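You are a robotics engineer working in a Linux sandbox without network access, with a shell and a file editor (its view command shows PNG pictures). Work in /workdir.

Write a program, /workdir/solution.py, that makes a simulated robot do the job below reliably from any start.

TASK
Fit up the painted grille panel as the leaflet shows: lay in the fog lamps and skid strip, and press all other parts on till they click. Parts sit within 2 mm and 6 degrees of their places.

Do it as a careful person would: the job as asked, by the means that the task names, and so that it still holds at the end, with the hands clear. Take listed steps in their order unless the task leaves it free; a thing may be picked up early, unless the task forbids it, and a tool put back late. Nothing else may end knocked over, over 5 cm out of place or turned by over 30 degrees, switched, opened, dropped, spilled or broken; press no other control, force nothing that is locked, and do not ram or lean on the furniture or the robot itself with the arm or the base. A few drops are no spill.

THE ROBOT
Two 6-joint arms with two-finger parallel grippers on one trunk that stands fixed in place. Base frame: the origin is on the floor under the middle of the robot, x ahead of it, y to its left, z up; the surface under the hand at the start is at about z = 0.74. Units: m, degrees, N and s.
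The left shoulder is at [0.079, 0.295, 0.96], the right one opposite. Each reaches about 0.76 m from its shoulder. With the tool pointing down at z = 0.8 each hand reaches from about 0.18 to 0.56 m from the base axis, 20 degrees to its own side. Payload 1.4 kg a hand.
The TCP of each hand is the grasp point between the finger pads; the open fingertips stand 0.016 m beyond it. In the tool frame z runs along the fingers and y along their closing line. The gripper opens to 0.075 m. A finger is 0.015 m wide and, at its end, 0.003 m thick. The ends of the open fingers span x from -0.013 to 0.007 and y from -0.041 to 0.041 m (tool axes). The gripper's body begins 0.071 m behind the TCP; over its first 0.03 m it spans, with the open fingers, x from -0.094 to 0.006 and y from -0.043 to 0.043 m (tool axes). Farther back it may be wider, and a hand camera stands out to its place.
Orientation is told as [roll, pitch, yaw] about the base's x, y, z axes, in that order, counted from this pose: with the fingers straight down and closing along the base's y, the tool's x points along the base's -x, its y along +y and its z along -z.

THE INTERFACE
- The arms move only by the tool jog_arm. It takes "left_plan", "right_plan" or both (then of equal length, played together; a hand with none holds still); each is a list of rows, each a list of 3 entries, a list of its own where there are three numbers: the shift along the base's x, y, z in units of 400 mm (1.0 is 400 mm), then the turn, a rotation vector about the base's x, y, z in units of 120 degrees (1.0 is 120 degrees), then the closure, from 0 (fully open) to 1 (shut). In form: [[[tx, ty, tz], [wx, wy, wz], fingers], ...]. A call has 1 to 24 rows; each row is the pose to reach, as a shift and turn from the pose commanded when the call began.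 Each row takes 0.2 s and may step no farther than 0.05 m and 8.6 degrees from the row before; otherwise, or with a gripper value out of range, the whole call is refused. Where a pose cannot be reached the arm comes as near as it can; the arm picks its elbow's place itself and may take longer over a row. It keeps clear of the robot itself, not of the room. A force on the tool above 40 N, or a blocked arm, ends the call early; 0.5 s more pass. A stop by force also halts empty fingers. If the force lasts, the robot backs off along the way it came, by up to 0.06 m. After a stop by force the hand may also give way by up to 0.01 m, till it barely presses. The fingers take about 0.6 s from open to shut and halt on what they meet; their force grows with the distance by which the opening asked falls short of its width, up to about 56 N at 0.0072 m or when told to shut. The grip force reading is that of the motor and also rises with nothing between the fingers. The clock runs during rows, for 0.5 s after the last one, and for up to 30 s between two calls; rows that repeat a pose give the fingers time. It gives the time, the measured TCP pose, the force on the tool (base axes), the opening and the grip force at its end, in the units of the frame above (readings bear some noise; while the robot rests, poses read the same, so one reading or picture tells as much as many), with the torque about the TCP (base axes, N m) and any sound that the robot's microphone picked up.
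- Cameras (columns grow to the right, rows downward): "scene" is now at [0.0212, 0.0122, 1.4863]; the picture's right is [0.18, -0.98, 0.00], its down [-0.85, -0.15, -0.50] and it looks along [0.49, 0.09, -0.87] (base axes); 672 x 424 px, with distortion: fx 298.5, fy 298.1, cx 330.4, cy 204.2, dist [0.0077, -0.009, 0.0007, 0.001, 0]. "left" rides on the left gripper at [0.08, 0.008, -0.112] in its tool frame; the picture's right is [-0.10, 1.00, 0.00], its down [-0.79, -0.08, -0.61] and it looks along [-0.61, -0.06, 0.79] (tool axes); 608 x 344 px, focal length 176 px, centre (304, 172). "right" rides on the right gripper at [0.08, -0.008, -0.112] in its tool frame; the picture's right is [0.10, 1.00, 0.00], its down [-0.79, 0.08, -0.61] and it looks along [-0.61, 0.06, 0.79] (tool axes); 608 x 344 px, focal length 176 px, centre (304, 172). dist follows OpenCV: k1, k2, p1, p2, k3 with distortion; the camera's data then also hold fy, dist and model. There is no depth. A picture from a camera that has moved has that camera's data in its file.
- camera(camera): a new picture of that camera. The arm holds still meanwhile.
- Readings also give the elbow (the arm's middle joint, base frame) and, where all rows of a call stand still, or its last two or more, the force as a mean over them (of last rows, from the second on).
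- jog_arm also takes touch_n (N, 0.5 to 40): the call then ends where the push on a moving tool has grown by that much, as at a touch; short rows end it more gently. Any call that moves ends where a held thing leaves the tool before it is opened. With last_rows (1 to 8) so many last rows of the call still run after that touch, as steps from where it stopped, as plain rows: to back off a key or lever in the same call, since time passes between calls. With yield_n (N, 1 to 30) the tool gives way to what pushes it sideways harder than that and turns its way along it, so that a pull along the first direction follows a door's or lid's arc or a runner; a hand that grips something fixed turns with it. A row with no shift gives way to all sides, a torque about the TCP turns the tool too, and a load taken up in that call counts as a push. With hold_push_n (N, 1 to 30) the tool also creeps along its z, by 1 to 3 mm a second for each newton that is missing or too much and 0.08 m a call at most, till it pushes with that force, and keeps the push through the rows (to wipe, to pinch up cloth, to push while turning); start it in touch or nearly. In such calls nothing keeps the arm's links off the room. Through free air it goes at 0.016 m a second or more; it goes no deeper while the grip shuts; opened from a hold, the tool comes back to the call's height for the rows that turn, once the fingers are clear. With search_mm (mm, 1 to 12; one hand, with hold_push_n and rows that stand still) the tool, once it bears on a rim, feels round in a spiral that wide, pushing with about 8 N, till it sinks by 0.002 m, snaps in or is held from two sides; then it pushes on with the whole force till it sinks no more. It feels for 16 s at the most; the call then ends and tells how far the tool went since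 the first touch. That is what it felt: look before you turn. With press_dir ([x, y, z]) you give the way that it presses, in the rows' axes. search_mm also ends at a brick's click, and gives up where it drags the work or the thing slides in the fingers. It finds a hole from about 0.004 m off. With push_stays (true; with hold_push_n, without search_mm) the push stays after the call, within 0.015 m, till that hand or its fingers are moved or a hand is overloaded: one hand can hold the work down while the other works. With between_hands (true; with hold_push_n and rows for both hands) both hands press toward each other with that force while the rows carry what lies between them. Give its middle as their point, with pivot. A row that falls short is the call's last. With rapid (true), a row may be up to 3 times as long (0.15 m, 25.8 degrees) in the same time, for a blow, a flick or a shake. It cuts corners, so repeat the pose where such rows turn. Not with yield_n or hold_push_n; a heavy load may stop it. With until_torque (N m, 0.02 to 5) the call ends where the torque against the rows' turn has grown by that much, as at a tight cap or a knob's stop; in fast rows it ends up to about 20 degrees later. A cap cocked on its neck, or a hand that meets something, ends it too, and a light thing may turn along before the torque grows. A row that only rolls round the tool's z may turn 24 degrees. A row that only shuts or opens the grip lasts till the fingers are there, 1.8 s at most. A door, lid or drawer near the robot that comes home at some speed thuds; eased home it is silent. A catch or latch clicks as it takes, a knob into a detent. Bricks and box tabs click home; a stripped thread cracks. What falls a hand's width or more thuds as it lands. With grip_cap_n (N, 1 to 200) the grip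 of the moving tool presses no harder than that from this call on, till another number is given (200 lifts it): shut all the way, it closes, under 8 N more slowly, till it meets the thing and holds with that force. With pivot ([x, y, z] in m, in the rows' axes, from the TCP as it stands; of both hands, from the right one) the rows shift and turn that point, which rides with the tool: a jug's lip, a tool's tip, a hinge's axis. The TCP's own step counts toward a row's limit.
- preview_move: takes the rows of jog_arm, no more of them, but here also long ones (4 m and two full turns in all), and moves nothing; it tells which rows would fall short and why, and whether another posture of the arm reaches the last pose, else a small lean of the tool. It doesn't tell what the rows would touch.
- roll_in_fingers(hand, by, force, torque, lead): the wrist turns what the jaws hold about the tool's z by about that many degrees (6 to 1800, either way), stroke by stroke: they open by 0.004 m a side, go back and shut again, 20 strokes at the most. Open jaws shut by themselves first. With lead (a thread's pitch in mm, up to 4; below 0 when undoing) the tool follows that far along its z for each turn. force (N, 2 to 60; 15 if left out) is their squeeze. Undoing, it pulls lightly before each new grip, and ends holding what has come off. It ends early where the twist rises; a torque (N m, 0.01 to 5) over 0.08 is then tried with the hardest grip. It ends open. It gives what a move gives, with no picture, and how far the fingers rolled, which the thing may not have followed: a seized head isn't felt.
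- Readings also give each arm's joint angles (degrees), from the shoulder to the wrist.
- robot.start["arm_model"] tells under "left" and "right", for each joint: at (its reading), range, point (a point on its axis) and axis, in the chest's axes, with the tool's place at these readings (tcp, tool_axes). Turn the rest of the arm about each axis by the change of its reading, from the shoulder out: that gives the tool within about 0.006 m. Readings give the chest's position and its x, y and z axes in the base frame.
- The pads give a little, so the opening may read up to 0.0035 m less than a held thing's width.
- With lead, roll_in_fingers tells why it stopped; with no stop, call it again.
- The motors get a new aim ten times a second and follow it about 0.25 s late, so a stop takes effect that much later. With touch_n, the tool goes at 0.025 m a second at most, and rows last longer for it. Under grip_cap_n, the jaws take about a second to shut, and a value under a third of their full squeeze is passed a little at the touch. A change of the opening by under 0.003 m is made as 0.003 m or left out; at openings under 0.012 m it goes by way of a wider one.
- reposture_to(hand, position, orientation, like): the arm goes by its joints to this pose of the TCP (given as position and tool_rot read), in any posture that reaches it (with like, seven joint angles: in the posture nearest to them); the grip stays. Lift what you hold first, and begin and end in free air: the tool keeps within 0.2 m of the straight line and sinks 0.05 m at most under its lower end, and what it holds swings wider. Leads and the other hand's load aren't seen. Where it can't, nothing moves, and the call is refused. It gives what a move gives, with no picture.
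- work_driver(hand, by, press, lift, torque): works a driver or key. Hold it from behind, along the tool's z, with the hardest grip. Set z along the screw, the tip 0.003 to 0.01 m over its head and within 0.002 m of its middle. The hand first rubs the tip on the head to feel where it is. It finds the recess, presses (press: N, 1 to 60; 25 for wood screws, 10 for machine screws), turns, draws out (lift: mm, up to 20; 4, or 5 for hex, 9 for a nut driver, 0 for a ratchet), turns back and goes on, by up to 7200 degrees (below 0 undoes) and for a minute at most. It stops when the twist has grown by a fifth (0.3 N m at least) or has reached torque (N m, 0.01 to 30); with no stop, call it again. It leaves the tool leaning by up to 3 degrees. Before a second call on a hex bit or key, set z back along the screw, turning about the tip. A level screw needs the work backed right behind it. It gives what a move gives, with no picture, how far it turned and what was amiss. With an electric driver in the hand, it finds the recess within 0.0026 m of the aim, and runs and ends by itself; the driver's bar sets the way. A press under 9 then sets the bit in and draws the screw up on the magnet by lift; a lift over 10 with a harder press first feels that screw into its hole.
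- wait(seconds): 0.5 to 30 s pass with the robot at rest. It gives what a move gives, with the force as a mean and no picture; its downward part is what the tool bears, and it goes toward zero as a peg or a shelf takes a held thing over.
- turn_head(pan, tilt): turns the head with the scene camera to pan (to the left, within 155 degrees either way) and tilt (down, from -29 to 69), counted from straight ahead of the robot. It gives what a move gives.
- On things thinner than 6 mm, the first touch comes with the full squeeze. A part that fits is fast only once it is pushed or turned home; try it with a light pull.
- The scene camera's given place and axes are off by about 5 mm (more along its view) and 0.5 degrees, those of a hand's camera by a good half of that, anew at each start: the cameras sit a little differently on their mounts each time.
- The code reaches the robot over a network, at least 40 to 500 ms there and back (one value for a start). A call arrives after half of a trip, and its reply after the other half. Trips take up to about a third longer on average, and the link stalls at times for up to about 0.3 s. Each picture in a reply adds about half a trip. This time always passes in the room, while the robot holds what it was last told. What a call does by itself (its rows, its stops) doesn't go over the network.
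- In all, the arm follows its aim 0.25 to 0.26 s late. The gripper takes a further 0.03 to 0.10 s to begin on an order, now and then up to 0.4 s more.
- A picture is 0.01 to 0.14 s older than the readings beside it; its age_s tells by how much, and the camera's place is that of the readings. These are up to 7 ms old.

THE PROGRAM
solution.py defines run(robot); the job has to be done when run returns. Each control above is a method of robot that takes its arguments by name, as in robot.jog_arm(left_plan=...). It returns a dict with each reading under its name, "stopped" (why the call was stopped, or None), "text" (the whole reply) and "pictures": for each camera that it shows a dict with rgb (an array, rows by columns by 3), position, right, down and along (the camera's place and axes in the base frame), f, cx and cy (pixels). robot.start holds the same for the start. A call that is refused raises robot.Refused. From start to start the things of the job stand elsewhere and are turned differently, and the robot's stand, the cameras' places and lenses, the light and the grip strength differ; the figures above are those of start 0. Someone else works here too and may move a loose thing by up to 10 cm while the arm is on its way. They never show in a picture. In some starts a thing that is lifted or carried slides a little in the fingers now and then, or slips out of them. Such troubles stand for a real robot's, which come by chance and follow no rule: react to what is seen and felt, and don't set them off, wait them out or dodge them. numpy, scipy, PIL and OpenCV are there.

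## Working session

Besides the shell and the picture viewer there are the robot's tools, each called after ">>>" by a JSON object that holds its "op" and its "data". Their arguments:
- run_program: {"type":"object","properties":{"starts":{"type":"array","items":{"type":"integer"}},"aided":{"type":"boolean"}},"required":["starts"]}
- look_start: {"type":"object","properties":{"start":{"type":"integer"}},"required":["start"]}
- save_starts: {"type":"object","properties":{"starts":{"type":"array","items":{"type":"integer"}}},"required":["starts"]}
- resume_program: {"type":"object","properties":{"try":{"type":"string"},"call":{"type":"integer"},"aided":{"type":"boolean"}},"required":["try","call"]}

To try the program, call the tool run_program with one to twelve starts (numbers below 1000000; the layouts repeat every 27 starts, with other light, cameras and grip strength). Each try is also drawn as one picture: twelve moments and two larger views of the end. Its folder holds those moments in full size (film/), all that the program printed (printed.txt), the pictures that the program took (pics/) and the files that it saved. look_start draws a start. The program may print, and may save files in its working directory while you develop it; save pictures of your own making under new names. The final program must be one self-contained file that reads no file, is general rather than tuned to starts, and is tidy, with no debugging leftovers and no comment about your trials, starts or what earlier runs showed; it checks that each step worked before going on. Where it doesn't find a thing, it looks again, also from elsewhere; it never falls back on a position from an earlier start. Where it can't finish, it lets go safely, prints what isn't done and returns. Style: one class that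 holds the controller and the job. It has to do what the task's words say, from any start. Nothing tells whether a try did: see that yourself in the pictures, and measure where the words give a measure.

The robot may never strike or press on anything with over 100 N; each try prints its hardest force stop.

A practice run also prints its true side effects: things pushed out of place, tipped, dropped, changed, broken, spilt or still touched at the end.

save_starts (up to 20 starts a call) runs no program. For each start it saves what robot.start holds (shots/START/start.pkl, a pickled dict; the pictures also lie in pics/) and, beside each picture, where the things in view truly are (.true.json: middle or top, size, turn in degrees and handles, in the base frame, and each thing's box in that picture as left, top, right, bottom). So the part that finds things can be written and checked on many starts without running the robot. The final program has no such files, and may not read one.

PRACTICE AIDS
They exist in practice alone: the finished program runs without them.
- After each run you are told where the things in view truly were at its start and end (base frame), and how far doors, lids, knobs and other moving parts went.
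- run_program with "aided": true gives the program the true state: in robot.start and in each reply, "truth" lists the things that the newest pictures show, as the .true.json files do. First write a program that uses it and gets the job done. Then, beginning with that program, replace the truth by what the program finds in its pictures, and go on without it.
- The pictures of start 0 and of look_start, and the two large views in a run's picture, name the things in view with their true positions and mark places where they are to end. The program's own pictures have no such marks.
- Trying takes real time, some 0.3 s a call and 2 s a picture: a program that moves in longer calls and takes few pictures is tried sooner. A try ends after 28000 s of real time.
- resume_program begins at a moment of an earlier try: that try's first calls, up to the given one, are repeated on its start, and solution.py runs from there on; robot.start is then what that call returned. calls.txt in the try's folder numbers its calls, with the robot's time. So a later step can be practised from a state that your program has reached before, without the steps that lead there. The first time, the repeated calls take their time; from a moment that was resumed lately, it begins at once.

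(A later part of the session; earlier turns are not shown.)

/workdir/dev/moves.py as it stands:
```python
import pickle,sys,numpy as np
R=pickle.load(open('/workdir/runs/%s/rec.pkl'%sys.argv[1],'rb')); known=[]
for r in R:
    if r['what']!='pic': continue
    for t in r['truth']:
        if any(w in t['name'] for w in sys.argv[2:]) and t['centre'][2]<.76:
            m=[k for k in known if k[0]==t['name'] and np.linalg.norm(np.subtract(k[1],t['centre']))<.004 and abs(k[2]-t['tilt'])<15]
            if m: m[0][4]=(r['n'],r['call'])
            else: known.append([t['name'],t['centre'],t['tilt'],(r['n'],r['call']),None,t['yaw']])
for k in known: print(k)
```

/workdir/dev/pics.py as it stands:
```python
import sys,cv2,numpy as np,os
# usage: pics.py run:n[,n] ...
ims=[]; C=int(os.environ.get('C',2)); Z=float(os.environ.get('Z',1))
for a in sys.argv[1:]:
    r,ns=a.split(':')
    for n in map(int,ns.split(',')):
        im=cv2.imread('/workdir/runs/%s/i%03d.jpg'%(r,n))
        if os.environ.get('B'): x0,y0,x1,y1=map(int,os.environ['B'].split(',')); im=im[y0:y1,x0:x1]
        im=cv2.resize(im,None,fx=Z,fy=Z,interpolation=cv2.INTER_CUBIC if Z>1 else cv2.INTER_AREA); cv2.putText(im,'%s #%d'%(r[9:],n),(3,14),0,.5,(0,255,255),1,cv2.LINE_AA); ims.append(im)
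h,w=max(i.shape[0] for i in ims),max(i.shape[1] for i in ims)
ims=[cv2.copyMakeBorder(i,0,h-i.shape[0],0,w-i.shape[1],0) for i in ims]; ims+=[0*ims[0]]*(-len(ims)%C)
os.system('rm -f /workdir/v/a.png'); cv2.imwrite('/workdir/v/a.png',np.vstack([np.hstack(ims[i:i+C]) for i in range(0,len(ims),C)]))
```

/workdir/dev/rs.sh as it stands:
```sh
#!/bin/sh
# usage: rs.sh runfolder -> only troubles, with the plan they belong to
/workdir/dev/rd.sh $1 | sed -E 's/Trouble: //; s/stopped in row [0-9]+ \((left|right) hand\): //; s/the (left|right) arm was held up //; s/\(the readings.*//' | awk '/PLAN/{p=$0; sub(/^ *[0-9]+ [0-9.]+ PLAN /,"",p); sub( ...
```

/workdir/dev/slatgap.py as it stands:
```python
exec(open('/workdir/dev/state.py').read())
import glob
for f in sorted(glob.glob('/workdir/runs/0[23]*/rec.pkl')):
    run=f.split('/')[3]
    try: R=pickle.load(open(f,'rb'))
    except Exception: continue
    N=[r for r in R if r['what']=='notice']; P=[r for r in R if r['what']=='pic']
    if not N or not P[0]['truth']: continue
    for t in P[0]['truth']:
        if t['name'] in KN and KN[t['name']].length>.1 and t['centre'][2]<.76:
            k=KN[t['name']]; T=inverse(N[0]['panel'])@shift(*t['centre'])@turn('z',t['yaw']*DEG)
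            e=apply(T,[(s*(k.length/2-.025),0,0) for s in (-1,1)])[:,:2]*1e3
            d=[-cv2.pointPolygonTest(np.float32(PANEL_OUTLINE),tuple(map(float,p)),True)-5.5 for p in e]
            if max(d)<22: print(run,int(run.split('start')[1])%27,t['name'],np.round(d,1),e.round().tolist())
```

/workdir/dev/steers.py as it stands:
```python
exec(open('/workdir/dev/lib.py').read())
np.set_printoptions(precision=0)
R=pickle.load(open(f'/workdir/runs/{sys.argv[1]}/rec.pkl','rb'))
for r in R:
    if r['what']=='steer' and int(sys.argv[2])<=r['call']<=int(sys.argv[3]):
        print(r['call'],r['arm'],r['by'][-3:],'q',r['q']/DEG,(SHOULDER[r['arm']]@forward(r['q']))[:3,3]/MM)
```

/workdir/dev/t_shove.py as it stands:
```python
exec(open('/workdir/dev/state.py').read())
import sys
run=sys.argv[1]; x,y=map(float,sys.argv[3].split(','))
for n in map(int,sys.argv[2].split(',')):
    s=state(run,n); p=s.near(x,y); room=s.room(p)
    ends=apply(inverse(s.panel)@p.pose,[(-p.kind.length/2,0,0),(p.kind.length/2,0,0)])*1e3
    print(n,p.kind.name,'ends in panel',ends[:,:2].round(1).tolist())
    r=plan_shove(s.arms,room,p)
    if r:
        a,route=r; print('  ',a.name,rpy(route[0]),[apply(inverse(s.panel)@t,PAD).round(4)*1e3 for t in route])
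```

```bash
cd /workdir && for a in 020_start54:s1 023_start162:s1 022_start103:s3 027_start211:s3 027_start212:s3 020_start76:s3 030_start1021:s3 030_start1022:s3 033_start1048:s3; do r=${a%:*}; k=${a#*:}; echo == $r; awk -v k="PLAN $k" '/PLAN/{on=index($0,k)} on&&/PLAN|felt|picked|PRINT|inserted/{print} /picked/&&on{n++; if(n>=2)exit}' runs/$r/log.txt | sed -E 's/^ *([0-9]+) +[0-9.]+/\1/; s/true-ref.*yaw/yaw/; s/ +/ /g' | cut -c1-130 | head -12; done
```

```text
== 020_start54
152 PLAN s1 left cost 103 at [363. 78.] [ 0 0 -84] -> [ 0 0 -84] w12 seat #38 yaw 96 tilt 0
163 PLAN s1 left cost 103 at [364.5 72. ] [ 0 0 -84] -> [ 0 0 -84] w12 seat #41 yaw 96 tilt 0
172 PLAN s1 left cost 0 at [351. 24.] [ 0 0 -84] -> [ 0 0 -84] w12 seat #43 yaw 96 tilt 0
177 felt -1.0 True
184 picked #46 gap 11.0 grip [-1.7 0.2 1.1 0. -0.2 0.1] yaw 96 tilt 0
191 inserted s1
== 023_start162
49 PLAN s1 left cost 27 at [334.5 157.5] [ 0 0 -85] -> [ 0 0 -85] w12 STOP [334.4 162.3] #18 yaw 96 tilt 0
55 felt -0.6 True
59 picked #20 gap 10.9 grip [-0.2 0. 1.3 0. 0.1 0. ] yaw 96 tilt 0
184 PLAN s1 left cost 0 at [334.5 165. ] [ 0 0 -85] -> [ 0 0 -84] w12 seat #47 yaw 96 tilt 0
189 felt -0.9 True
197 picked #50 gap 10.9 grip [-1.1 0.1 -0.2 0. -0.1 0.1] yaw 96 tilt 0
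== 022_start103
== 027_start211
95 PLAN s3 left cost 168 at [459. -64.5] [ 5 1 -87] -> [ 5 1 77] w11 STOP [364.6 315. ] #22 yaw 93 tilt 0
106 felt -0.2 True
111 picked #24 gap 10.9 grip [ 1.6 0. 3.7 -2.9 -0.1 -0. ] yaw 93 tilt 0
163 PLAN s3 right cost 47 at [363. 319.5] [ 0 -36 76] -> [-15 -35 100] w12 seat #35 yaw -104 tilt 0
169 felt -0.2 True
175 picked #38 gap 10.9 grip [ 1.3 0. 0. -0.2 0.2 -0.6] yaw -103 tilt 0
== 027_start212
175 PLAN s3 right cost 17 at [ 502.5 -232.5] [ 0 -24 -4] -> [ 0 -24 87] w12 seat #48 yaw 176 tilt 0
178 PRINT Trouble: the long chrome slat isn't where it was seen.
182 PLAN s3 right cost 45 at [ 502.5 -232.5] [ 0 -36 -4] -> [ 0 -36 87] w12 seat #50 yaw 176 tilt 0
188 felt 0.2 True
195 picked #53 gap 11.0 grip [-0.1 -0.9 0.4 0. 0.1 -0.3] yaw 176 tilt 0
206 inserted s3
== 020_start76
193 PLAN s3 right cost 141 at [462. -67.5] [ 0 24 -87] -> [ 13 23 -83] w12 seat #46 yaw 93 tilt 0
211 PLAN s3 right cost 141 at [462. -64.5] [ 0 24 -87] -> [ 13 23 -83] w12 seat #49 yaw 93 tilt 0
224 PLAN s3 right cost 38 at [445.5 -30. ] [ 0 -28 92] -> [-14 -27 98] w12 seat #51 yaw 91 tilt 90
232 felt -1.7 True
237 PRINT Trouble: the fingers missed the long chrome slat.
241 PLAN s3 right cost 38 at [447. -33.] [ 0 -24 91] -> [-13 -23 97] w12 seat #54 yaw 92 tilt 90
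247 felt -1.3 True
253 PRINT Trouble: the fingers missed the long chrome slat.
258 PLAN s3 right cost 43 at [448.5 -33. ] [ 0 -20 91] -> [-13 -20 96] w12 seat #57 yaw 91 tilt 90
264 felt -1.4 True
271 PRINT Trouble: the fingers missed the long chrome slat.
276 PLAN s3 right cost 41 at [447. -31.5] [ 0 12 90] -> [ 16 12 -85] w12 seat #60 yaw 91 tilt 90
== 030_start1021
121 PLAN s3 right cost 182 at [465. -63.] [-3 1 93] -> [-3 1 66] w11 STOP [ 418.3 -643.1] #24 yaw 93 tilt 0
141 PLAN s3 left cost 187 at [466.5 -85.5] [ 5 -18 -89] -> [ 5 -18 62] w11 STOP [374.2 253.3] #27 yaw 93 tilt 0
155 PLAN s3 right cost 192 at [465. -54.] [-6 0 92] -> [-6 0 67] w11 STOP [ 441. -644.6] #30 yaw 92 tilt 0
168 PLAN s3 left cost 182 at [463.5 -34.5] [ 3 1 -88] -> [ 3 1 51] w11 STOP [394. 299.7] #33 yaw 92 tilt 0
180 PLAN s3 left cost 270 at [462. -7.5] [ 0 -8 -89] -> [ 0 -8 84] w12 STOP [341.2 278.8] #36 yaw 91 tilt 0
193 felt 2.4 True
202 picked #38 gap 11.1 grip [ 0.9 -0. -2. 1. -1.4 -0.1] yaw 92 tilt 0
260 PLAN s3 right cost 41 at [339. 286.5] [ 0 -32 84] -> [-14 -31 99] w12 seat #52 yaw -96 tilt 0
263 PRINT Trouble: the long chrome slat isn't where it was seen.
267 PLAN s3 right cost 42 at [339. 286.5] [ 0 -28 84] -> [-14 -27 98] w12 seat #54 yaw -96 tilt 0
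272 felt -0.4 True
279 picked #57 gap 11.1 grip [-0.8 -0.5 -0.2 -0.1 -0.2 -0.6] yaw -96 tilt 0
== 030_start1022
114 PLAN s3 right cost 17 at [ 508.5 -229.5] [ 0 -24 -5] -> [ 0 -24 87] w12 seat #29 yaw 176 tilt 0
120 felt -0.8 True
127 picked #32 gap 10.9 grip [-0.4 0. 0.8 0. 0.2 0. ] yaw 176 tilt 0
138 inserted s3
== 033_start1048
96 PLAN s3 left cost 197 at [465. -61.5] [ 5 1 -87] -> [ 5 1 74] w11 STOP [402.7 297.7] #24 yaw 93 tilt 0
114 PLAN s3 left cost 196 at [466.5 -93. ] [ 6 -9 -87] -> [ 6 -9 -92] w11 STOP [374.1 291.3] #27 yaw 94 tilt 0
131 PLAN s3 left cost 127 at [ 466.5 -133.5] [ 0 -24 -85] -> [ 0 -24 71] w12 STOP [364.9 234.3] #30 yaw 96 tilt 0
141 PLAN s3 right cost 80 at [ 442.5 -175.5] [ 0 -12 87] -> [ 0 -12 -27] w12 STOP [ 461. -646.7] #32 yaw 86 tilt 90
145 PRINT Trouble: the long chrome slat isn't where it was seen.
162 PLAN s3 left cost 68 at [370.5 36. ] [ 0 0 -92] -> [ 0 0 52] w12 STOP [398.2 86.6] #38 
170 felt -0.5 True
176 picked #40 gap 11.2 grip [-0.3 0. -3.4 0.1 -0.1 0. ] 
398 PLAN s3 right cost 184 at [ 471. -189.] [ 4 0 -86] -> [ 4 0 95] w11 STOP [371. 3.] #104 yaw 94 tilt 90
410 PLAN s3 right cost 72 at [ 472.5 -225. ] [ 0 -40 96] -> [-16 -39 102] w12 seat #107 yaw 96 tilt 90
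416 felt -1.7 True
420 PRINT Trouble: the fingers missed the long chrome slat.
```

```bash
cd /workdir; B=215,200,400,260 Z=6 C=1 python3 dev/pics.py 033_start1026:1,40
```

```text
(no output)
```

View /workdir/v/a.png

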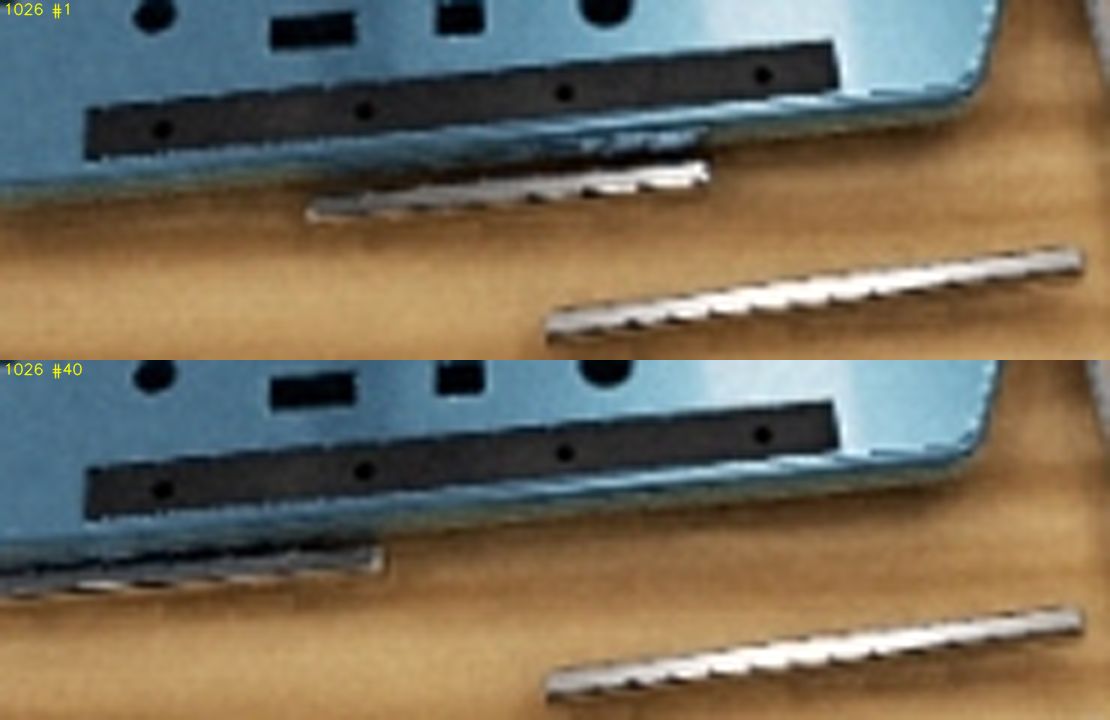

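```bash
cd /workdir
for a in 033_start1029:sens 028_start219:sens 033_start1035:radar; do r=${a%:*}; k=${a#*:}; echo == $r; awk -v k="PLAN $k" '/PLAN/{on=index($0,k)} on&&/PLAN|felt|picked|PRINT|inserted|sight|jog_arm/{print}' runs/$r/log.txt | sed -E 's/^ *([0-9]+) +[0-9.]+/\1/; s/true-ref//; s/ +/ /g' | cut -c1-150 | head -16; done; python3 dev/moves.py 033_start1029 sensor;  python3 dev/moves.py 033_start1035 radar
```

```text
== 033_start1029
93 PLAN sens left cost 292 at [690. 6.] [-39 -32 40] -> [-39 -32 -24] w25 STOP [489.2 324.3] #23 [ 7. -5. -0.5] yaw -162 tilt 0
112 PLAN sens left cost 170 at [684. 37.5] [ -3 -46 -19] -> [ -3 -46 -81] w21 STOP [489.2 324.3] #25 [ 8. -4.5 -0.5] yaw 161 tilt 0
116 sight #26 [15.8 0.6 12.6 -0.4 0.9 -0.4] [ 9. -0.8 -0.5] yaw 161 tilt 0
127 picked #26 gap 19.2 grip [ 4. 0. -2.4 0.8 1.1 -0.9] [ 9.5 0.4 -0.5] yaw 161 tilt 0
128 jog_arm {} F [0.0, 0.2, 1.2] w 0.0 stopped in row 2 (left hand): the held thing left the tool; the commanded pose is now the measured one stopped 
128 PRINT Trouble: the left arm was held up (stopped in row 2 (left hand): the held thing left the tool; the commanded pose is now the measured one).
137 PLAN sens right cost 49 at [ 681. -202.5] [ 0 -40 18] -> [ 0 -40 25] w22 STOP [ 542. -264.5] #28 [ 6. -4.5 -0.5] yaw -154 tilt 0
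140 sight #29 [10.3 0.8 14. 0.3 -0.5 0.3] [ 5.6 -3.9 -0.5] yaw -154 tilt 0
142 felt 5.5 False
147 picked #29 gap 20.3 grip [-0.3 0. -4.1 -0. 0.2 0. ] [ 5.3 -3. -0.5] yaw -154 tilt 0
672 PLAN sens right cost 0 at [ 546. -265.5] [ 0 0 98] -> [ 0 0 126] w22 seat #151 [ 5. -3.5 -0.5] yaw -147 tilt 0
675 sight #152 [ 1.2 -0.5 18. 0.2 -0.1 0.3] [ 5.1 -3.4 -0.5] yaw -147 tilt 0
677 felt -0.6 True
678 sight #153 [ -0.3 -0.2 -15.1 0.1 -0.1 0.1] [ 4.9 -3.5 -0.5] yaw -147 tilt 0
686 picked #154 gap 20.3 grip [-0.7 -0.1 0.2 -0.1 -1.7 0. ] [ 5.5 -3.8 -0.6] yaw -147 tilt 1
696 inserted sens
== 028_start219
72 PLAN sens left cost 302 at [697.5 0. ] [-39 -31 32] -> [-39 -31 -87] w25 STOP [307.4 67.8] #19 [-0.5 1. -0.5] yaw -162 tilt 0
93 PLAN sens right cost 147 at [685.5 -31.5] [ 0 -45 23] -> [ 0 -45 63] w21 STOP [307.4 67.8] #21 [-0.5 2.5 -0.5] yaw -137 tilt 0
96 sight #22 [14.5 1.4 14.5 -0.1 0.1 -0.3] [ 0.4 3.7 -0.5] yaw -137 tilt 0
102 PRINT Trouble: the fingers missed the parking sensor.
115 PLAN sens right cost 48 at [ 687. -210.] [ 0 -36 17] -> [ 0 -36 -69] w22 STOP [ 551. -270.1] #25 [ 0. 3. -0.5] yaw -154 tilt 0
119 sight #26 [11. 1.3 16.1 -0.1 0.1 0.1] [-0.7 3.7 -0.5] yaw -154 tilt 0
125 felt 3.1 True
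126 sight #27 [ -1. 0.5 -13.3 -0.1 1.4 0.1] [-0.4 3.4 -0.5] yaw -154 tilt 0
133 picked #27 gap 20.3 grip [-0.2 -0. -0.3 0. 0.1 -0. ] [-0.3 3.3 -0.5] yaw -154 tilt 0
630 PLAN sens right cost 0 at [ 552. -268.5] [ 0 0 107] -> [ 0 0 -85] w22 seat #139 [ 1. 1.5 -0.5] yaw 121 tilt 0
634 sight #140 [-1.8 -0.4 18.1 -0.3 -0.3 0. ] [-0.3 1.8 -0.5] yaw 121 tilt 0
636 felt -1.1 True
637 sight #141 [ -0.5 0.2 -15.1 0.2 -0.3 0. ] [-0. 2.1 -0.5] yaw 121 tilt 0
645 picked #142 gap 20.3 grip [ 0.7 -0. -1. -0.1 -1.5 -0. ] [-0.9 2.2 -0.8] yaw 121 tilt 0
656 inserted sens
665 jog_arm {} F [0.1, 0.2, 18.4] w 0.0 heard: snap
== 033_start1035
44 PLAN radar right cost 228 at [ 762. -225.] [ -7 -49 19] -> [ -7 -49 44] w32 STOP [ 574.4 -359.6] #16 [-2. 1. -0.5] yaw -7 tilt 0
48 sight #17 [15.6 -0.2 15.9 0.2 0.5 -0.6] [-3.5 0.5 -0.5] yaw -7 tilt 0
60 picked #17 gap 22.7 grip [-0.4 -0. -3.4 1.8 -0.1 -2.1] [-3.5 0.5 -0.7] yaw -7 tilt 0
61 jog_arm {} F [-0.1, -0.5, 0.7] w 0.0 stopped in row 11 (right hand): the held thing left the tool; the commanded pose is now the measured one stopp
61 PRINT Trouble: the right arm was held up (stopped in row 11 (right hand): the held thing left the tool; the commanded pose is now the measured one)
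73 PLAN radar right cost 67 at [ 639. -253.5] [ 0 -28 2] -> [ 0 -28 -22] w24 STOP [ 364.2 -401.7] #20 [-1. -2.5 2.5] yaw 1 tilt 60
77 sight #21 [14. 0.7 28.7 0.1 0. -0.4] [-1. -2.5 2.5] yaw 1 tilt 60
80 felt 0.4 True
81 sight #22 [-3.5 -8.8 -9.9 -0. 0.2 0.2] [-0.2 3.9 3.5] yaw 0 tilt 90
89 picked #22 gap 16.1 grip [-0.4 0. -4.6 0. 0. -0. ] [-0.2 4.2 3.5] yaw 0 tilt 90
813 PLAN radar right cost 19 at [ 366. -403.5] [ 0 -36 -110] -> [ 0 -36 -1] w46 seat #177 [ 0. -0.5 3.5] yaw -21 tilt 90
817 sight #178 [ 9.5 -0.4 14.4 -0. -0.1 0.1] [ 0. -0.5 3.5] yaw -21 tilt 90
817 PRINT Trouble: the radar cover isn't where it was seen.
822 PLAN radar right cost 19 at [ 367.5 -403.5] [ 0 -36 68] -> [ 0 -36 -1] w46 seat #179 [-1.5 -0.5 3.5] yaw -21 tilt 90
826 sight #180 [10. 0.7 14.1 -0.1 -0. 0.1] [-1.5 -0.5 3.5] yaw -21 tilt 90
828 felt 0.3 True
['parking sensor', [0.697, 0.001, 0.75], 0, (1, 5), (24, 99), -162.0]
['parking sensor', [0.687, -0.207, 0.75], 0, (1, 5), (29, 140), -154.0]
['parking sensor', [0.692, 0.033, 0.75], 0, (25, 112), (26, 116), 161.0]
['parking sensor', [0.764, -0.006, 0.75], 77, (27, 134), (226, 942), -139.0]
['parking sensor', [0.551, -0.269, 0.75], 0, (31, 155), (154, 685), -147.0]
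['radar cover', [0.76, -0.224, 0.748], 0, (1, 4), (17, 48), -7.0]
['radar cover', [0.638, -0.256, 0.751], 60, (18, 66), (21, 77), 1.0]
['radar cover', [0.638, -0.258, 0.752], 90, (22, 81), None, 0.0]
['radar cover', [0.366, -0.404, 0.752], 90, (24, 100), (214, 934), -21.0]
['radar cover', [0.412, 0.009, 0.752], 90, (216, 949), (245, 1068), 43.0]
['radar cover', [0.414, 0.005, 0.752], 90, (246, 1076), None, 43.0]
```

```bash
cd /workdir && for r in $(ls runs | awk -F'start' '{ n=substr($1,1,3)+0; if (n>=20 && ($2%27==3||$2%27==9||$2%27==11)) print $0}'); do echo "== $r L$(( ${r#*start} % 27 )) $(grep END runs/$r/log.txt 2>/dev/null| cut -c12-50)"; awk '/PLAN/{on=($7>75&&/STOP/&&!/PLAN s[1-4]|rivet/)} on&&/PLAN|picked|PRINT/{print}' runs/$r/log.txt | sed -E 's/^ *([0-9]+) +[0-9.]+/\1/; s/true-ref.*yaw/yaw/; s/-> \[[^]]*\]//; s/STOP \[[^]]*\]//; s/grip \[[^]]*\]//; s/Trouble: //; s/ +/ /g' | cut -c1-100 | head -7; done 2>/dev/null | tail -100
```

```text
60 PLAN sens left cost 330 at [699. 9.] [ 41 -37 -115] w24 #18 yaw -162 tilt 0
63 PRINT the parking sensor isn't where it was seen.
71 PLAN sens right cost 240 at [706.5 -52.5] [ 31 -35 -31] w23 #21 yaw -165 tilt 0
84 picked #23 gap 22.1 yaw -165 tilt 0
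== 022_start144 L9  END fitted 0 clicks 0 fails 5 real 324
36 PLAN radar right cost 306 at [ 763.5 -223.5] [-19 -51 51] w41 #14 yaw -7 tilt 0
46 PRINT the fingers missed the radar cover.
51 PRINT the radar cover is out of reach.
57 PRINT the radar cover is out of reach.
130 PRINT the left hand met nothing on its way down.
147 PRINT the right arm was held up (stopped in row 6 (right hand): the force on the tool passed its
== 022_start84 L3  END fitted 0 clicks 0 fails 1 real 96 
38 PLAN fog left cost 215 at [708. 81.] [ 24 -39 -64] w51 #14 yaw 59 tilt 0
59 PRINT the left arm was held up (stopped in row 4 (left hand): the held thing left the tool; the c
== 022_start90 L9  END fitted 0 clicks 0 fails 3 real 310
36 PLAN radar right cost 306 at [ 760.5 -220.5] [-19 -51 51] w41 #14 yaw -7 tilt 0
47 PRINT the fingers missed the radar cover.
52 PRINT the radar cover is out of reach.
58 PRINT the radar cover is out of reach.
== 022_start92 L11  END fitted 0 clicks 0 fails 0 real 328
63 PLAN cam right cost 229 at [686.4 -5. ] [ 0 -56 48] w27 #19 yaw 133 tilt 90
78 picked #20 gap 25.5 yaw 133 tilt 90
== 023_start165 L3  END fitted 20 clicks 17 fails 1 real 1
50 PLAN fog left cost 156 at [711. 81.] [ 2 -48 -24] w48 #16 yaw 59 tilt 0
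63 picked #17 gap 46.5 yaw 59 tilt 0
72 PLAN sens left cost 302 at [694.5 3. ] [ 42 -37 -115] w24 #19 yaw -162 tilt 0
87 PLAN sens left cost 83 at [679.5 70.5] [ 0 -44 -20] w22 #21 yaw -152 tilt 0
106 picked #22 gap 20.4 yaw -152 tilt 0
334 PLAN fog left cost 79 at [729. 304.5] [ 0 -44 1] w48 #71 yaw -52 tilt 0
345 picked #73 gap 46.8 yaw -52 tilt 0
== 023_start171 L9  END fitted 17 clicks 14 fails 7 real 2
45 PLAN radar right cost 238 at [ 760.5 -217.5] [ -7 -49 19] w32 #16 yaw -7 tilt 0
55 picked #17 gap 22.8 yaw -7 tilt 0
587 PLAN ring left cost 546 at [768. 375.] [ 32 -51 -45] w61 #134 yaw 173 tilt 0
600 PRINT the fingers missed the lamp ring.
623 PLAN ring left cost 94 at [729. 403.5] [ 0 -48 7] w57 #139 yaw 174 tilt 0
634 picked #141 gap 55.1 yaw 174 tilt 0
721 PLAN run left cost 77 at [618. 322.5] [ 0 -24 0] w16 #159 yaw 0 tilt 0
== 023_start173 L11  END fitted 14 clicks 12 fails 15 real 
52 PLAN cam right cost 255 at [681.5 -9.1] [ 0 -54 42] w26 #16 yaw 133 tilt 90
58 PRINT the front camera isn't where it was seen.
63 PLAN cam right cost 296 at [682.4 -9.8] [ -7 -53 48] w27 #18 yaw 133 tilt 90
77 picked #19 gap 18.9 yaw 133 tilt 90
== 024_start173 L11 
== 027_start198 L9  END fitted 0 clicks 0 fails 12 real 98
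45 PLAN radar right cost 226 at [ 757.5 -225. ] [ -7 -49 19] w32 #16 yaw -7 tilt 0
64 picked #18 gap 23.0 yaw -7 tilt 0
97 PLAN ring left cost 82 at [723. 369.] [ 0 -48 -3] w57 #24 yaw 174 tilt 0
113 picked #26 gap 55.9 yaw 174 tilt 0
== 027_start200 L11  END fitted 13 clicks 11 fails 30 real 
74 PLAN cam right cost 231 at [684.5 -10.6] [ 0 -54 42] w26 #22 yaw 133 tilt 90
80 PRINT the front camera isn't where it was seen.
92 PLAN cam left cost 474 at [714.4 49.6] [-39 -33 51] w34 #26 yaw 136 tilt 90
109 PLAN cam left cost 378 at [706.9 108.1] [-30 -34 46] w32 #29 yaw 132 tilt 90
157 PRINT no front camera is in sight.
193 PRINT no front camera is in sight.
310 PRINT no front camera is in sight.
== 028_start198 L9  END fitted 19 clicks 16 fails 9 real 2
45 PLAN radar right cost 223 at [ 759. -225.] [ -7 -49 19] w31 #16 yaw -7 tilt 0
58 picked #17 gap 23.0 yaw -7 tilt 0
88 PLAN ring left cost 140 at [736.5 351. ] [ 0 -48 4] w57 #23 yaw -155 tilt 0
102 picked #24 gap 56.1 yaw -155 tilt 0
566 PLAN run left cost 77 at [618. 315.] [ 0 -24 -1] w16 #132 yaw 0 tilt 0
579 picked #134 gap 15.0 yaw 0 tilt 0
766 PLAN cam right cost 125 at [ 508. -524.6] [ 0 -6 -59] w26 #176 yaw -147 tilt 90
== 028_start200 L11  END fitted 20 clicks 17 fails 1 real 1
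70 PLAN cam right cost 234 at [684.3 -10.4] [ 0 -54 41] w26 #21 yaw 133 tilt 90
86 picked #22 gap 24.9 yaw 133 tilt 90
== 028_start219 L3  END fitted 11 clicks 9 fails 11 real 1
50 PLAN fog left cost 159 at [715.5 76.5] [ 0 -46 -21] w48 #16 yaw 59 tilt 0
63 picked #17 gap 46.5 yaw 59 tilt 0
72 PLAN sens left cost 302 at [697.5 0. ] [-39 -31 32] w25 #19 yaw -162 tilt 0
93 PLAN sens right cost 147 at [685.5 -31.5] [ 0 -45 23] w21 #21 yaw -137 tilt 0
102 PRINT the fingers missed the parking sensor.
368 PLAN fog left cost 80 at [739.5 301.5] [ 0 -48 -3] w48 #83 yaw -52 tilt 0
379 picked #85 gap 46.9 yaw -52 tilt 0
== 029_start1002 L3 
== 029_start1008 L9 
== 029_start1010 L11 
== 033_start1029 L3  END fitted 11 clicks 9 fails 12 real 1
69 PLAN fog left cost 160 at [706.5 84. ] [ -3 -48 -14] w48 #20 yaw 59 tilt 0
83 picked #21 gap 47.3 yaw 59 tilt 0
93 PLAN sens left cost 292 at [690. 6.] [-39 -32 40] w25 #23 yaw -162 tilt 0
112 PLAN sens left cost 170 at [684. 37.5] [ -3 -46 -19] w21 #25 yaw 161 tilt 0
127 picked #26 gap 19.2 yaw 161 tilt 0
128 PRINT the left arm was held up (stopped in row 2 (left hand): the held thing left the tool; the 
423 PLAN fog left cost 80 at [726. 307.5] [ 0 -48 -5] w48 #95 yaw -52 tilt 0
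== 033_start1035 L9  END fitted 14 clicks 12 fails 8 real 1
44 PLAN radar right cost 228 at [ 762. -225.] [ -7 -49 19] w32 #16 yaw -7 tilt 0
60 picked #17 gap 22.7 yaw -7 tilt 0
61 PRINT the right arm was held up (stopped in row 11 (right hand): the held thing left the tool; th
407 PLAN ring left cost 183 at [769.5 363. ] [ 1 -56 -1] w57 #92 yaw 173 tilt 0
422 picked #94 gap 55.6 yaw 172 tilt 0
524 PLAN run left cost 77 at [622.5 316.5] [ 0 -24 0] w16 #116 yaw 0 tilt 0
534 picked #118 gap 15.0 yaw 0 tilt 0
== 033_start1037 L11  END fitted 20 clicks 17 fails 2 real 1
565 PLAN cam right cost 245 at [673.7 -10.2] [ 0 -54 40] w26 #136 yaw 133 tilt 90
581 picked #138 gap 25.3 yaw 133 tilt 90
593 PLAN cam left cost 118 at [337.6 228.7] [ 0 2 -123] w26 #140 yaw 147 tilt 90
605 picked #142 gap 25.0 yaw 147 tilt 90
```

```bash
cd /workdir && python3 dev/pics.py 033_start1029:1,23,25,26 033_start1035:1,17; grep -v " fit " runs/033_start1029/log.txt | awk '$1>=93&&$1<=134' | cut -c1-200 | head -20; python3 dev/steers.py 033_start1029 112 128 | cut -c1-220
```

```text
  93  263.9   notice #23 sens(0.69,0.01)w1.3 | extra s1(0.86,0.21)p0.4
  93  263.9 PLAN sens left cost 292 at [690.   6.] [-39 -32  40] -> [-39 -32 -24] w25 STOP [489.2 324.3] #23 true-ref [ 7.  -5.  -0.5] yaw -162 tilt 0
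 112  327.4   notice #25 sens(0.68,0.04)w1.3 ring(0.42,0.30)w1.3 | extra 
 112  327.4 PLAN sens left cost 170 at [684.   37.5] [ -3 -46 -19] -> [ -3 -46 -81] w21 STOP [489.2 324.3] #25 true-ref [ 8.  -4.5 -0.5] yaw 161 tilt 0
 116  342.5   sight #26 [15.8  0.6 12.6 -0.4  0.9 -0.4] true-ref [ 9.  -0.8 -0.5] yaw 161 tilt 0
 127  359.9  picked #26 gap 19.2 grip [ 4.   0.  -2.4  0.8  1.1 -0.9] true-ref [ 9.5  0.4 -0.5] yaw 161 tilt 0
 128  361.6     jog_arm {} F [0.0, 0.2, 1.2] w 0.0 stopped in row 2 (left hand): the held thing left the tool; the commanded pose is now the measured one stopped in row 2 (left hand): the held thing l
 128  361.6 PRINT Trouble: the left arm was held up (stopped in row 2 (left hand): the held thing left the tool; the commanded pose is now the measured one).
 134  376.9   notice #27 fog(0.73,0.31)w1.2 run(0.65,0.30)p1.0 ring(0.51,0.41)w1.3 strip(0.56,-0.45)w1.3 s3(0.37,-0.04)w0.9 tow(0.35,-0.46)w1.4 s2(0.34,-0.06)w0.7 s4(0.33,0.22)w1.1 cam(0.32,-0.39)w1.0
 134  376.9 SURVEY #27 {'sens': -1, 'rivet': -3} extra 1 block 1
 134  376.9   parts fog(0.73,0.31)w1.2 run(0.65,0.30)p1.0 ring(0.51,0.41)w1.3 strip(0.56,-0.45)w1.3 s3(0.37,-0.04)w0.9 tow(0.35,-0.46)w1.4 s2(0.34,-0.06)w0.7 s4(0.33,0.22)w1.1 cam(0.32,-0.39)w1.0 run(
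 134  376.9   truth fog(0.562,0.319,0.758)t0 fog(0.733,0.304,0.758)t0 strip(0.567,-0.449,0.746)t0 s4(0.342,0.219,0.747)t0 s3(0.379,-0.045,0.747)t0 s2(0.350,-0.065,0.747)t0 s1(0.403,0.069,0.747)t0 ring
115 left ['pick', 'travel', 'cross'] q [-22.  76.  36.  21.  -1.   1.] [680.  39. 794.]
117 left ['straddle', 'settle', 'go'] q [-22.  76.  37.  20.  -1.   1.] [679.  40. 786.]
118 left ['straddle', 'settle', 'go'] q [-23.  78.  35.  20.  -1.   1.] [679.  38. 776.]
119 left ['straddle', 'settle', 'go'] q [-23.  79.  35.  20.  -1.   2.] [678.  37. 773.]
120 left ['pick', 'settle', 'go'] q [-23.  80.  32.  21.  -1.   1.] [681.  35. 773.]
121 left ['pick', 'settle', 'go'] q [-23.  80.  32.  21.  -1.   1.] [682.  35. 774.]
122 left ['pick', 'settle', 'go'] q [-23.  80.  33.  20.  -1.   1.] [681.  35. 774.]
123 left ['pick', 'settle', 'go'] q [-23.  80.  32.  21.  -1.   1.] [681.  34. 773.]
124 left ['pick', 'settle', 'go'] q [-23.  79.  34.  19.  -1.   1.] [681.  32. 774.]
125 left ['pick', 'settle', 'go'] q [-23.  79.  34.  19.  -1.   1.] [680.  32. 774.]
127 left ['pick', 'rise', 'go'] q [-23.  78.  35.  20.  -1.   2.] [679.  32. 780.]
```

View /workdir/v/a.png

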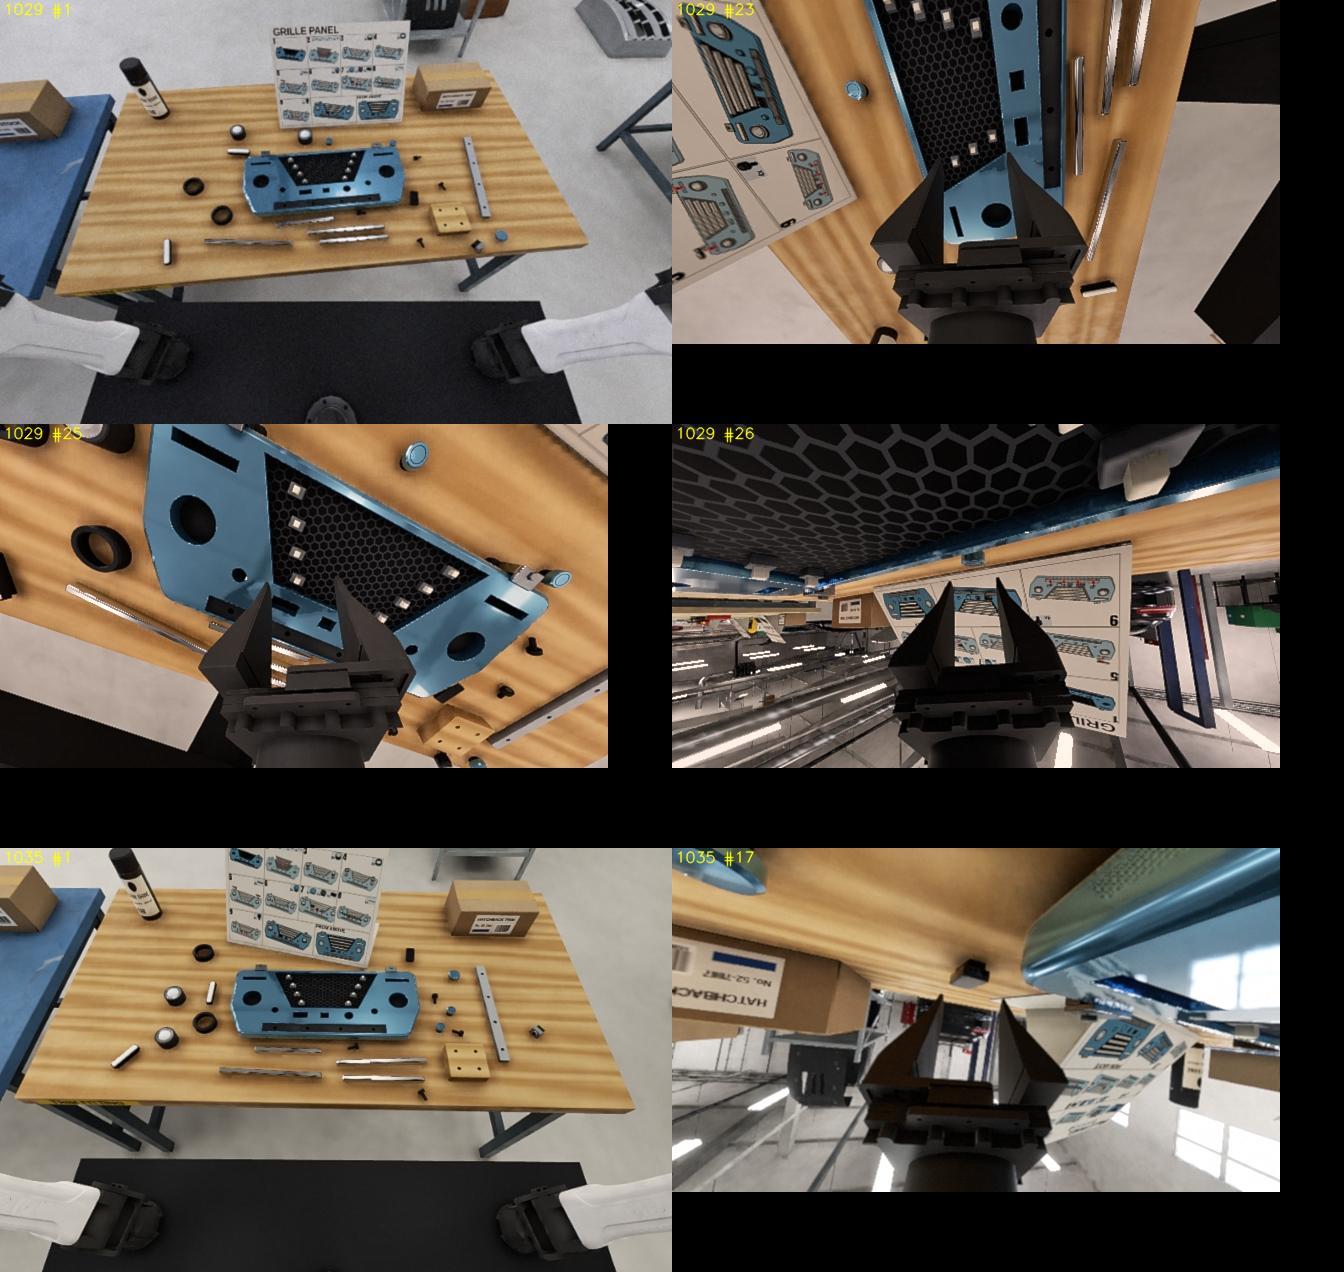

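```bash
cd /workdir && python3 dev/moves.py 033_start1048 "long chrome" shortest; python3 dev/steers.py 033_start1048 131 141 | cut -c1-220; OMP_NUM_THREADS=1 timeout 500 python3 dev/t_shove.py 033_start1048 24,27,30 0.466,-0.1;  python3 dev/pics.py 033_start1048:1,30,31,32; dev/rs.sh 033_start1048 | head -12
```

```text
['long chrome slat', [0.462, -0.066, 0.747], 0, (1, 5), (25, 102), 93.0]
['shortest chrome slat', [0.419, -0.092, 0.747], 0, (1, 5), (45, 202), 97.0]
['long chrome slat', [0.463, -0.094, 0.747], 0, (26, 109), (28, 120), 94.0]
['long chrome slat', [0.463, -0.137, 0.747], 0, (29, 129), (31, 135), 96.0]
['long chrome slat', [0.438, -0.176, 0.746], 90, (32, 141), (79, 306), 86.0]
['shortest chrome slat', [0.419, -0.094, 0.746], 90, (77, 300), (138, 555), 92.0]
['long chrome slat', [0.469, -0.172, 0.746], 90, (80, 315), (82, 320), 93.0]
['long chrome slat', [0.469, -0.19, 0.746], 90, (83, 326), (105, 402), 94.0]
['long chrome slat', [0.47, -0.226, 0.746], 90, (106, 408), (115, 451), 96.0]
['long chrome slat', [0.463, -0.176, 0.746], 90, (116, 458), (120, 472), 94.0]
['long chrome slat', [0.461, -0.135, 0.746], 90, (121, 479), (128, 504), 93.0]
['long chrome slat', [0.464, -0.205, 0.746], 90, (124, 490), (126, 495), 95.0]
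['long chrome slat', [0.462, -0.18, 0.746], 90, (129, 510), (138, 555), 95.0]
134 right ['shove', 'travel', 'cross'] q [42. 60. 56. 59. -0. 57.] [451.  -4. 794.]
136 right ['shove', 'settle', 'go'] q [42. 61. 56. 58. -0. 57.] [449.  -1. 784.]
137 right ['shove', 'settle', 'go'] q [42. 63. 58. 55. -0. 57.] [449.  -2. 763.]
138 right ['get_at', 'shove', 'go'] q [38. 54. 77. 45. -0. 61.] [440. -49. 761.]
139 right ['get_at', 'shove', 'go'] q [39. 52. 73. 51. -0. 60.] [442. -44. 793.]
140 right ['view_spots', 'travel', 'cross'] q [ 12.  53.  52.  72.   1. -23.] [ 499. -185.  869.]
24 long chrome slat ends in panel [[81.0, -113.8], [-133.0, -116.7]]
   right [ 10  -3 -90] [array([  96.1, -113.5,  -27.8]), array([  86. , -113.7,  -27.8]), array([  17.3, -126.8,  -27.8])]
27 long chrome slat ends in panel [[112.5, -111.5], [-101.4, -117.9]]
   right [-6 -3 87] [array([-113. , -118.3,  -27.5]), array([-106.4, -118.1,  -27.5]), array([ -40.3, -141.3,  -27.5])]
30 long chrome slat ends in panel [[152.8, -109.1], [-60.7, -122.7]]
   right [ 0  0 99] [array([ -76.6, -123.7,  -27.1]), array([ -65.7, -123. ,  -27.1]), array([ -27.4, -134.5,  -27.1])]
 145 416.3 the long chrome slat isn't where it was seen. <sight #33> s3 right cost 80 at [ 442.5 -175.5] [ 0 -12 87] -> [ 0 -12 -27] w12 STOP [ 461. -646.7] #32
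 154 439.2 LOOKROUND long chrome slat
 291 724.3 the longest chrome slat doesn't go in. <at #75> s4 right cost 57 at [ 426. -130.5] [ 0 12 -83] -> [ 20 11 -84] w12 seat #42 
 310 762.2 the fingers missed the longest chrome slat. <sight #79> s4 right cost 67 at [ 429. -130.5] [ 0 12 -84] -> [ 24 11 -83] w12 seat #77 
 330 819.2 LOOKROUND longest chrome slat
 420 1049.3 the fingers missed the long chrome slat. <sight #109> s3 right cost 72 at [ 472.5 -225. ] [ 0 -40 96] -> [-16 -39 102] w12 seat #107
 441 1099.7 the fingers missed the long chrome slat. <sight #113> s3 left cost 81 at [ 471. -223.5] [ 0 -36 -84] -> [ 24 -34 -102] w12 seat #111
 464 1168.4 the long chrome slat isn't where it was seen. <sight #118> s3 right cost 60 at [ 463.5 -171. ] [ 0 -8 -87] -> [-16 -8 94] w12 seat #117
 519 1330.3 the fingers missed the long chrome slat. <sight #131> s3 right cost 84 at [ 465. -178.5] [ 0 4 -87] -> [ 16 4 -87] w12 seat #130
 535 1361.8 the fingers missed the long chrome slat. <sight #134> s3 right cost 46 at [ 462. -178.5] [ 0 -8 -86] -> [-16 -8 94] w12 seat #132
 550 1391.2 the fingers missed the long chrome slat. <sight #137> s3 right cost 65 at [ 462. -177.] [ 0 -20 -86] -> [-17 -19 97] w12 seat #135
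 552 1394.8 Not done: long chrome slat, short chrome slat, shortest chrome slat, fog lamp, fog lamp, lamp ring, lamp ring, running lamp, running lamp, parking senso <sight #137> 
```

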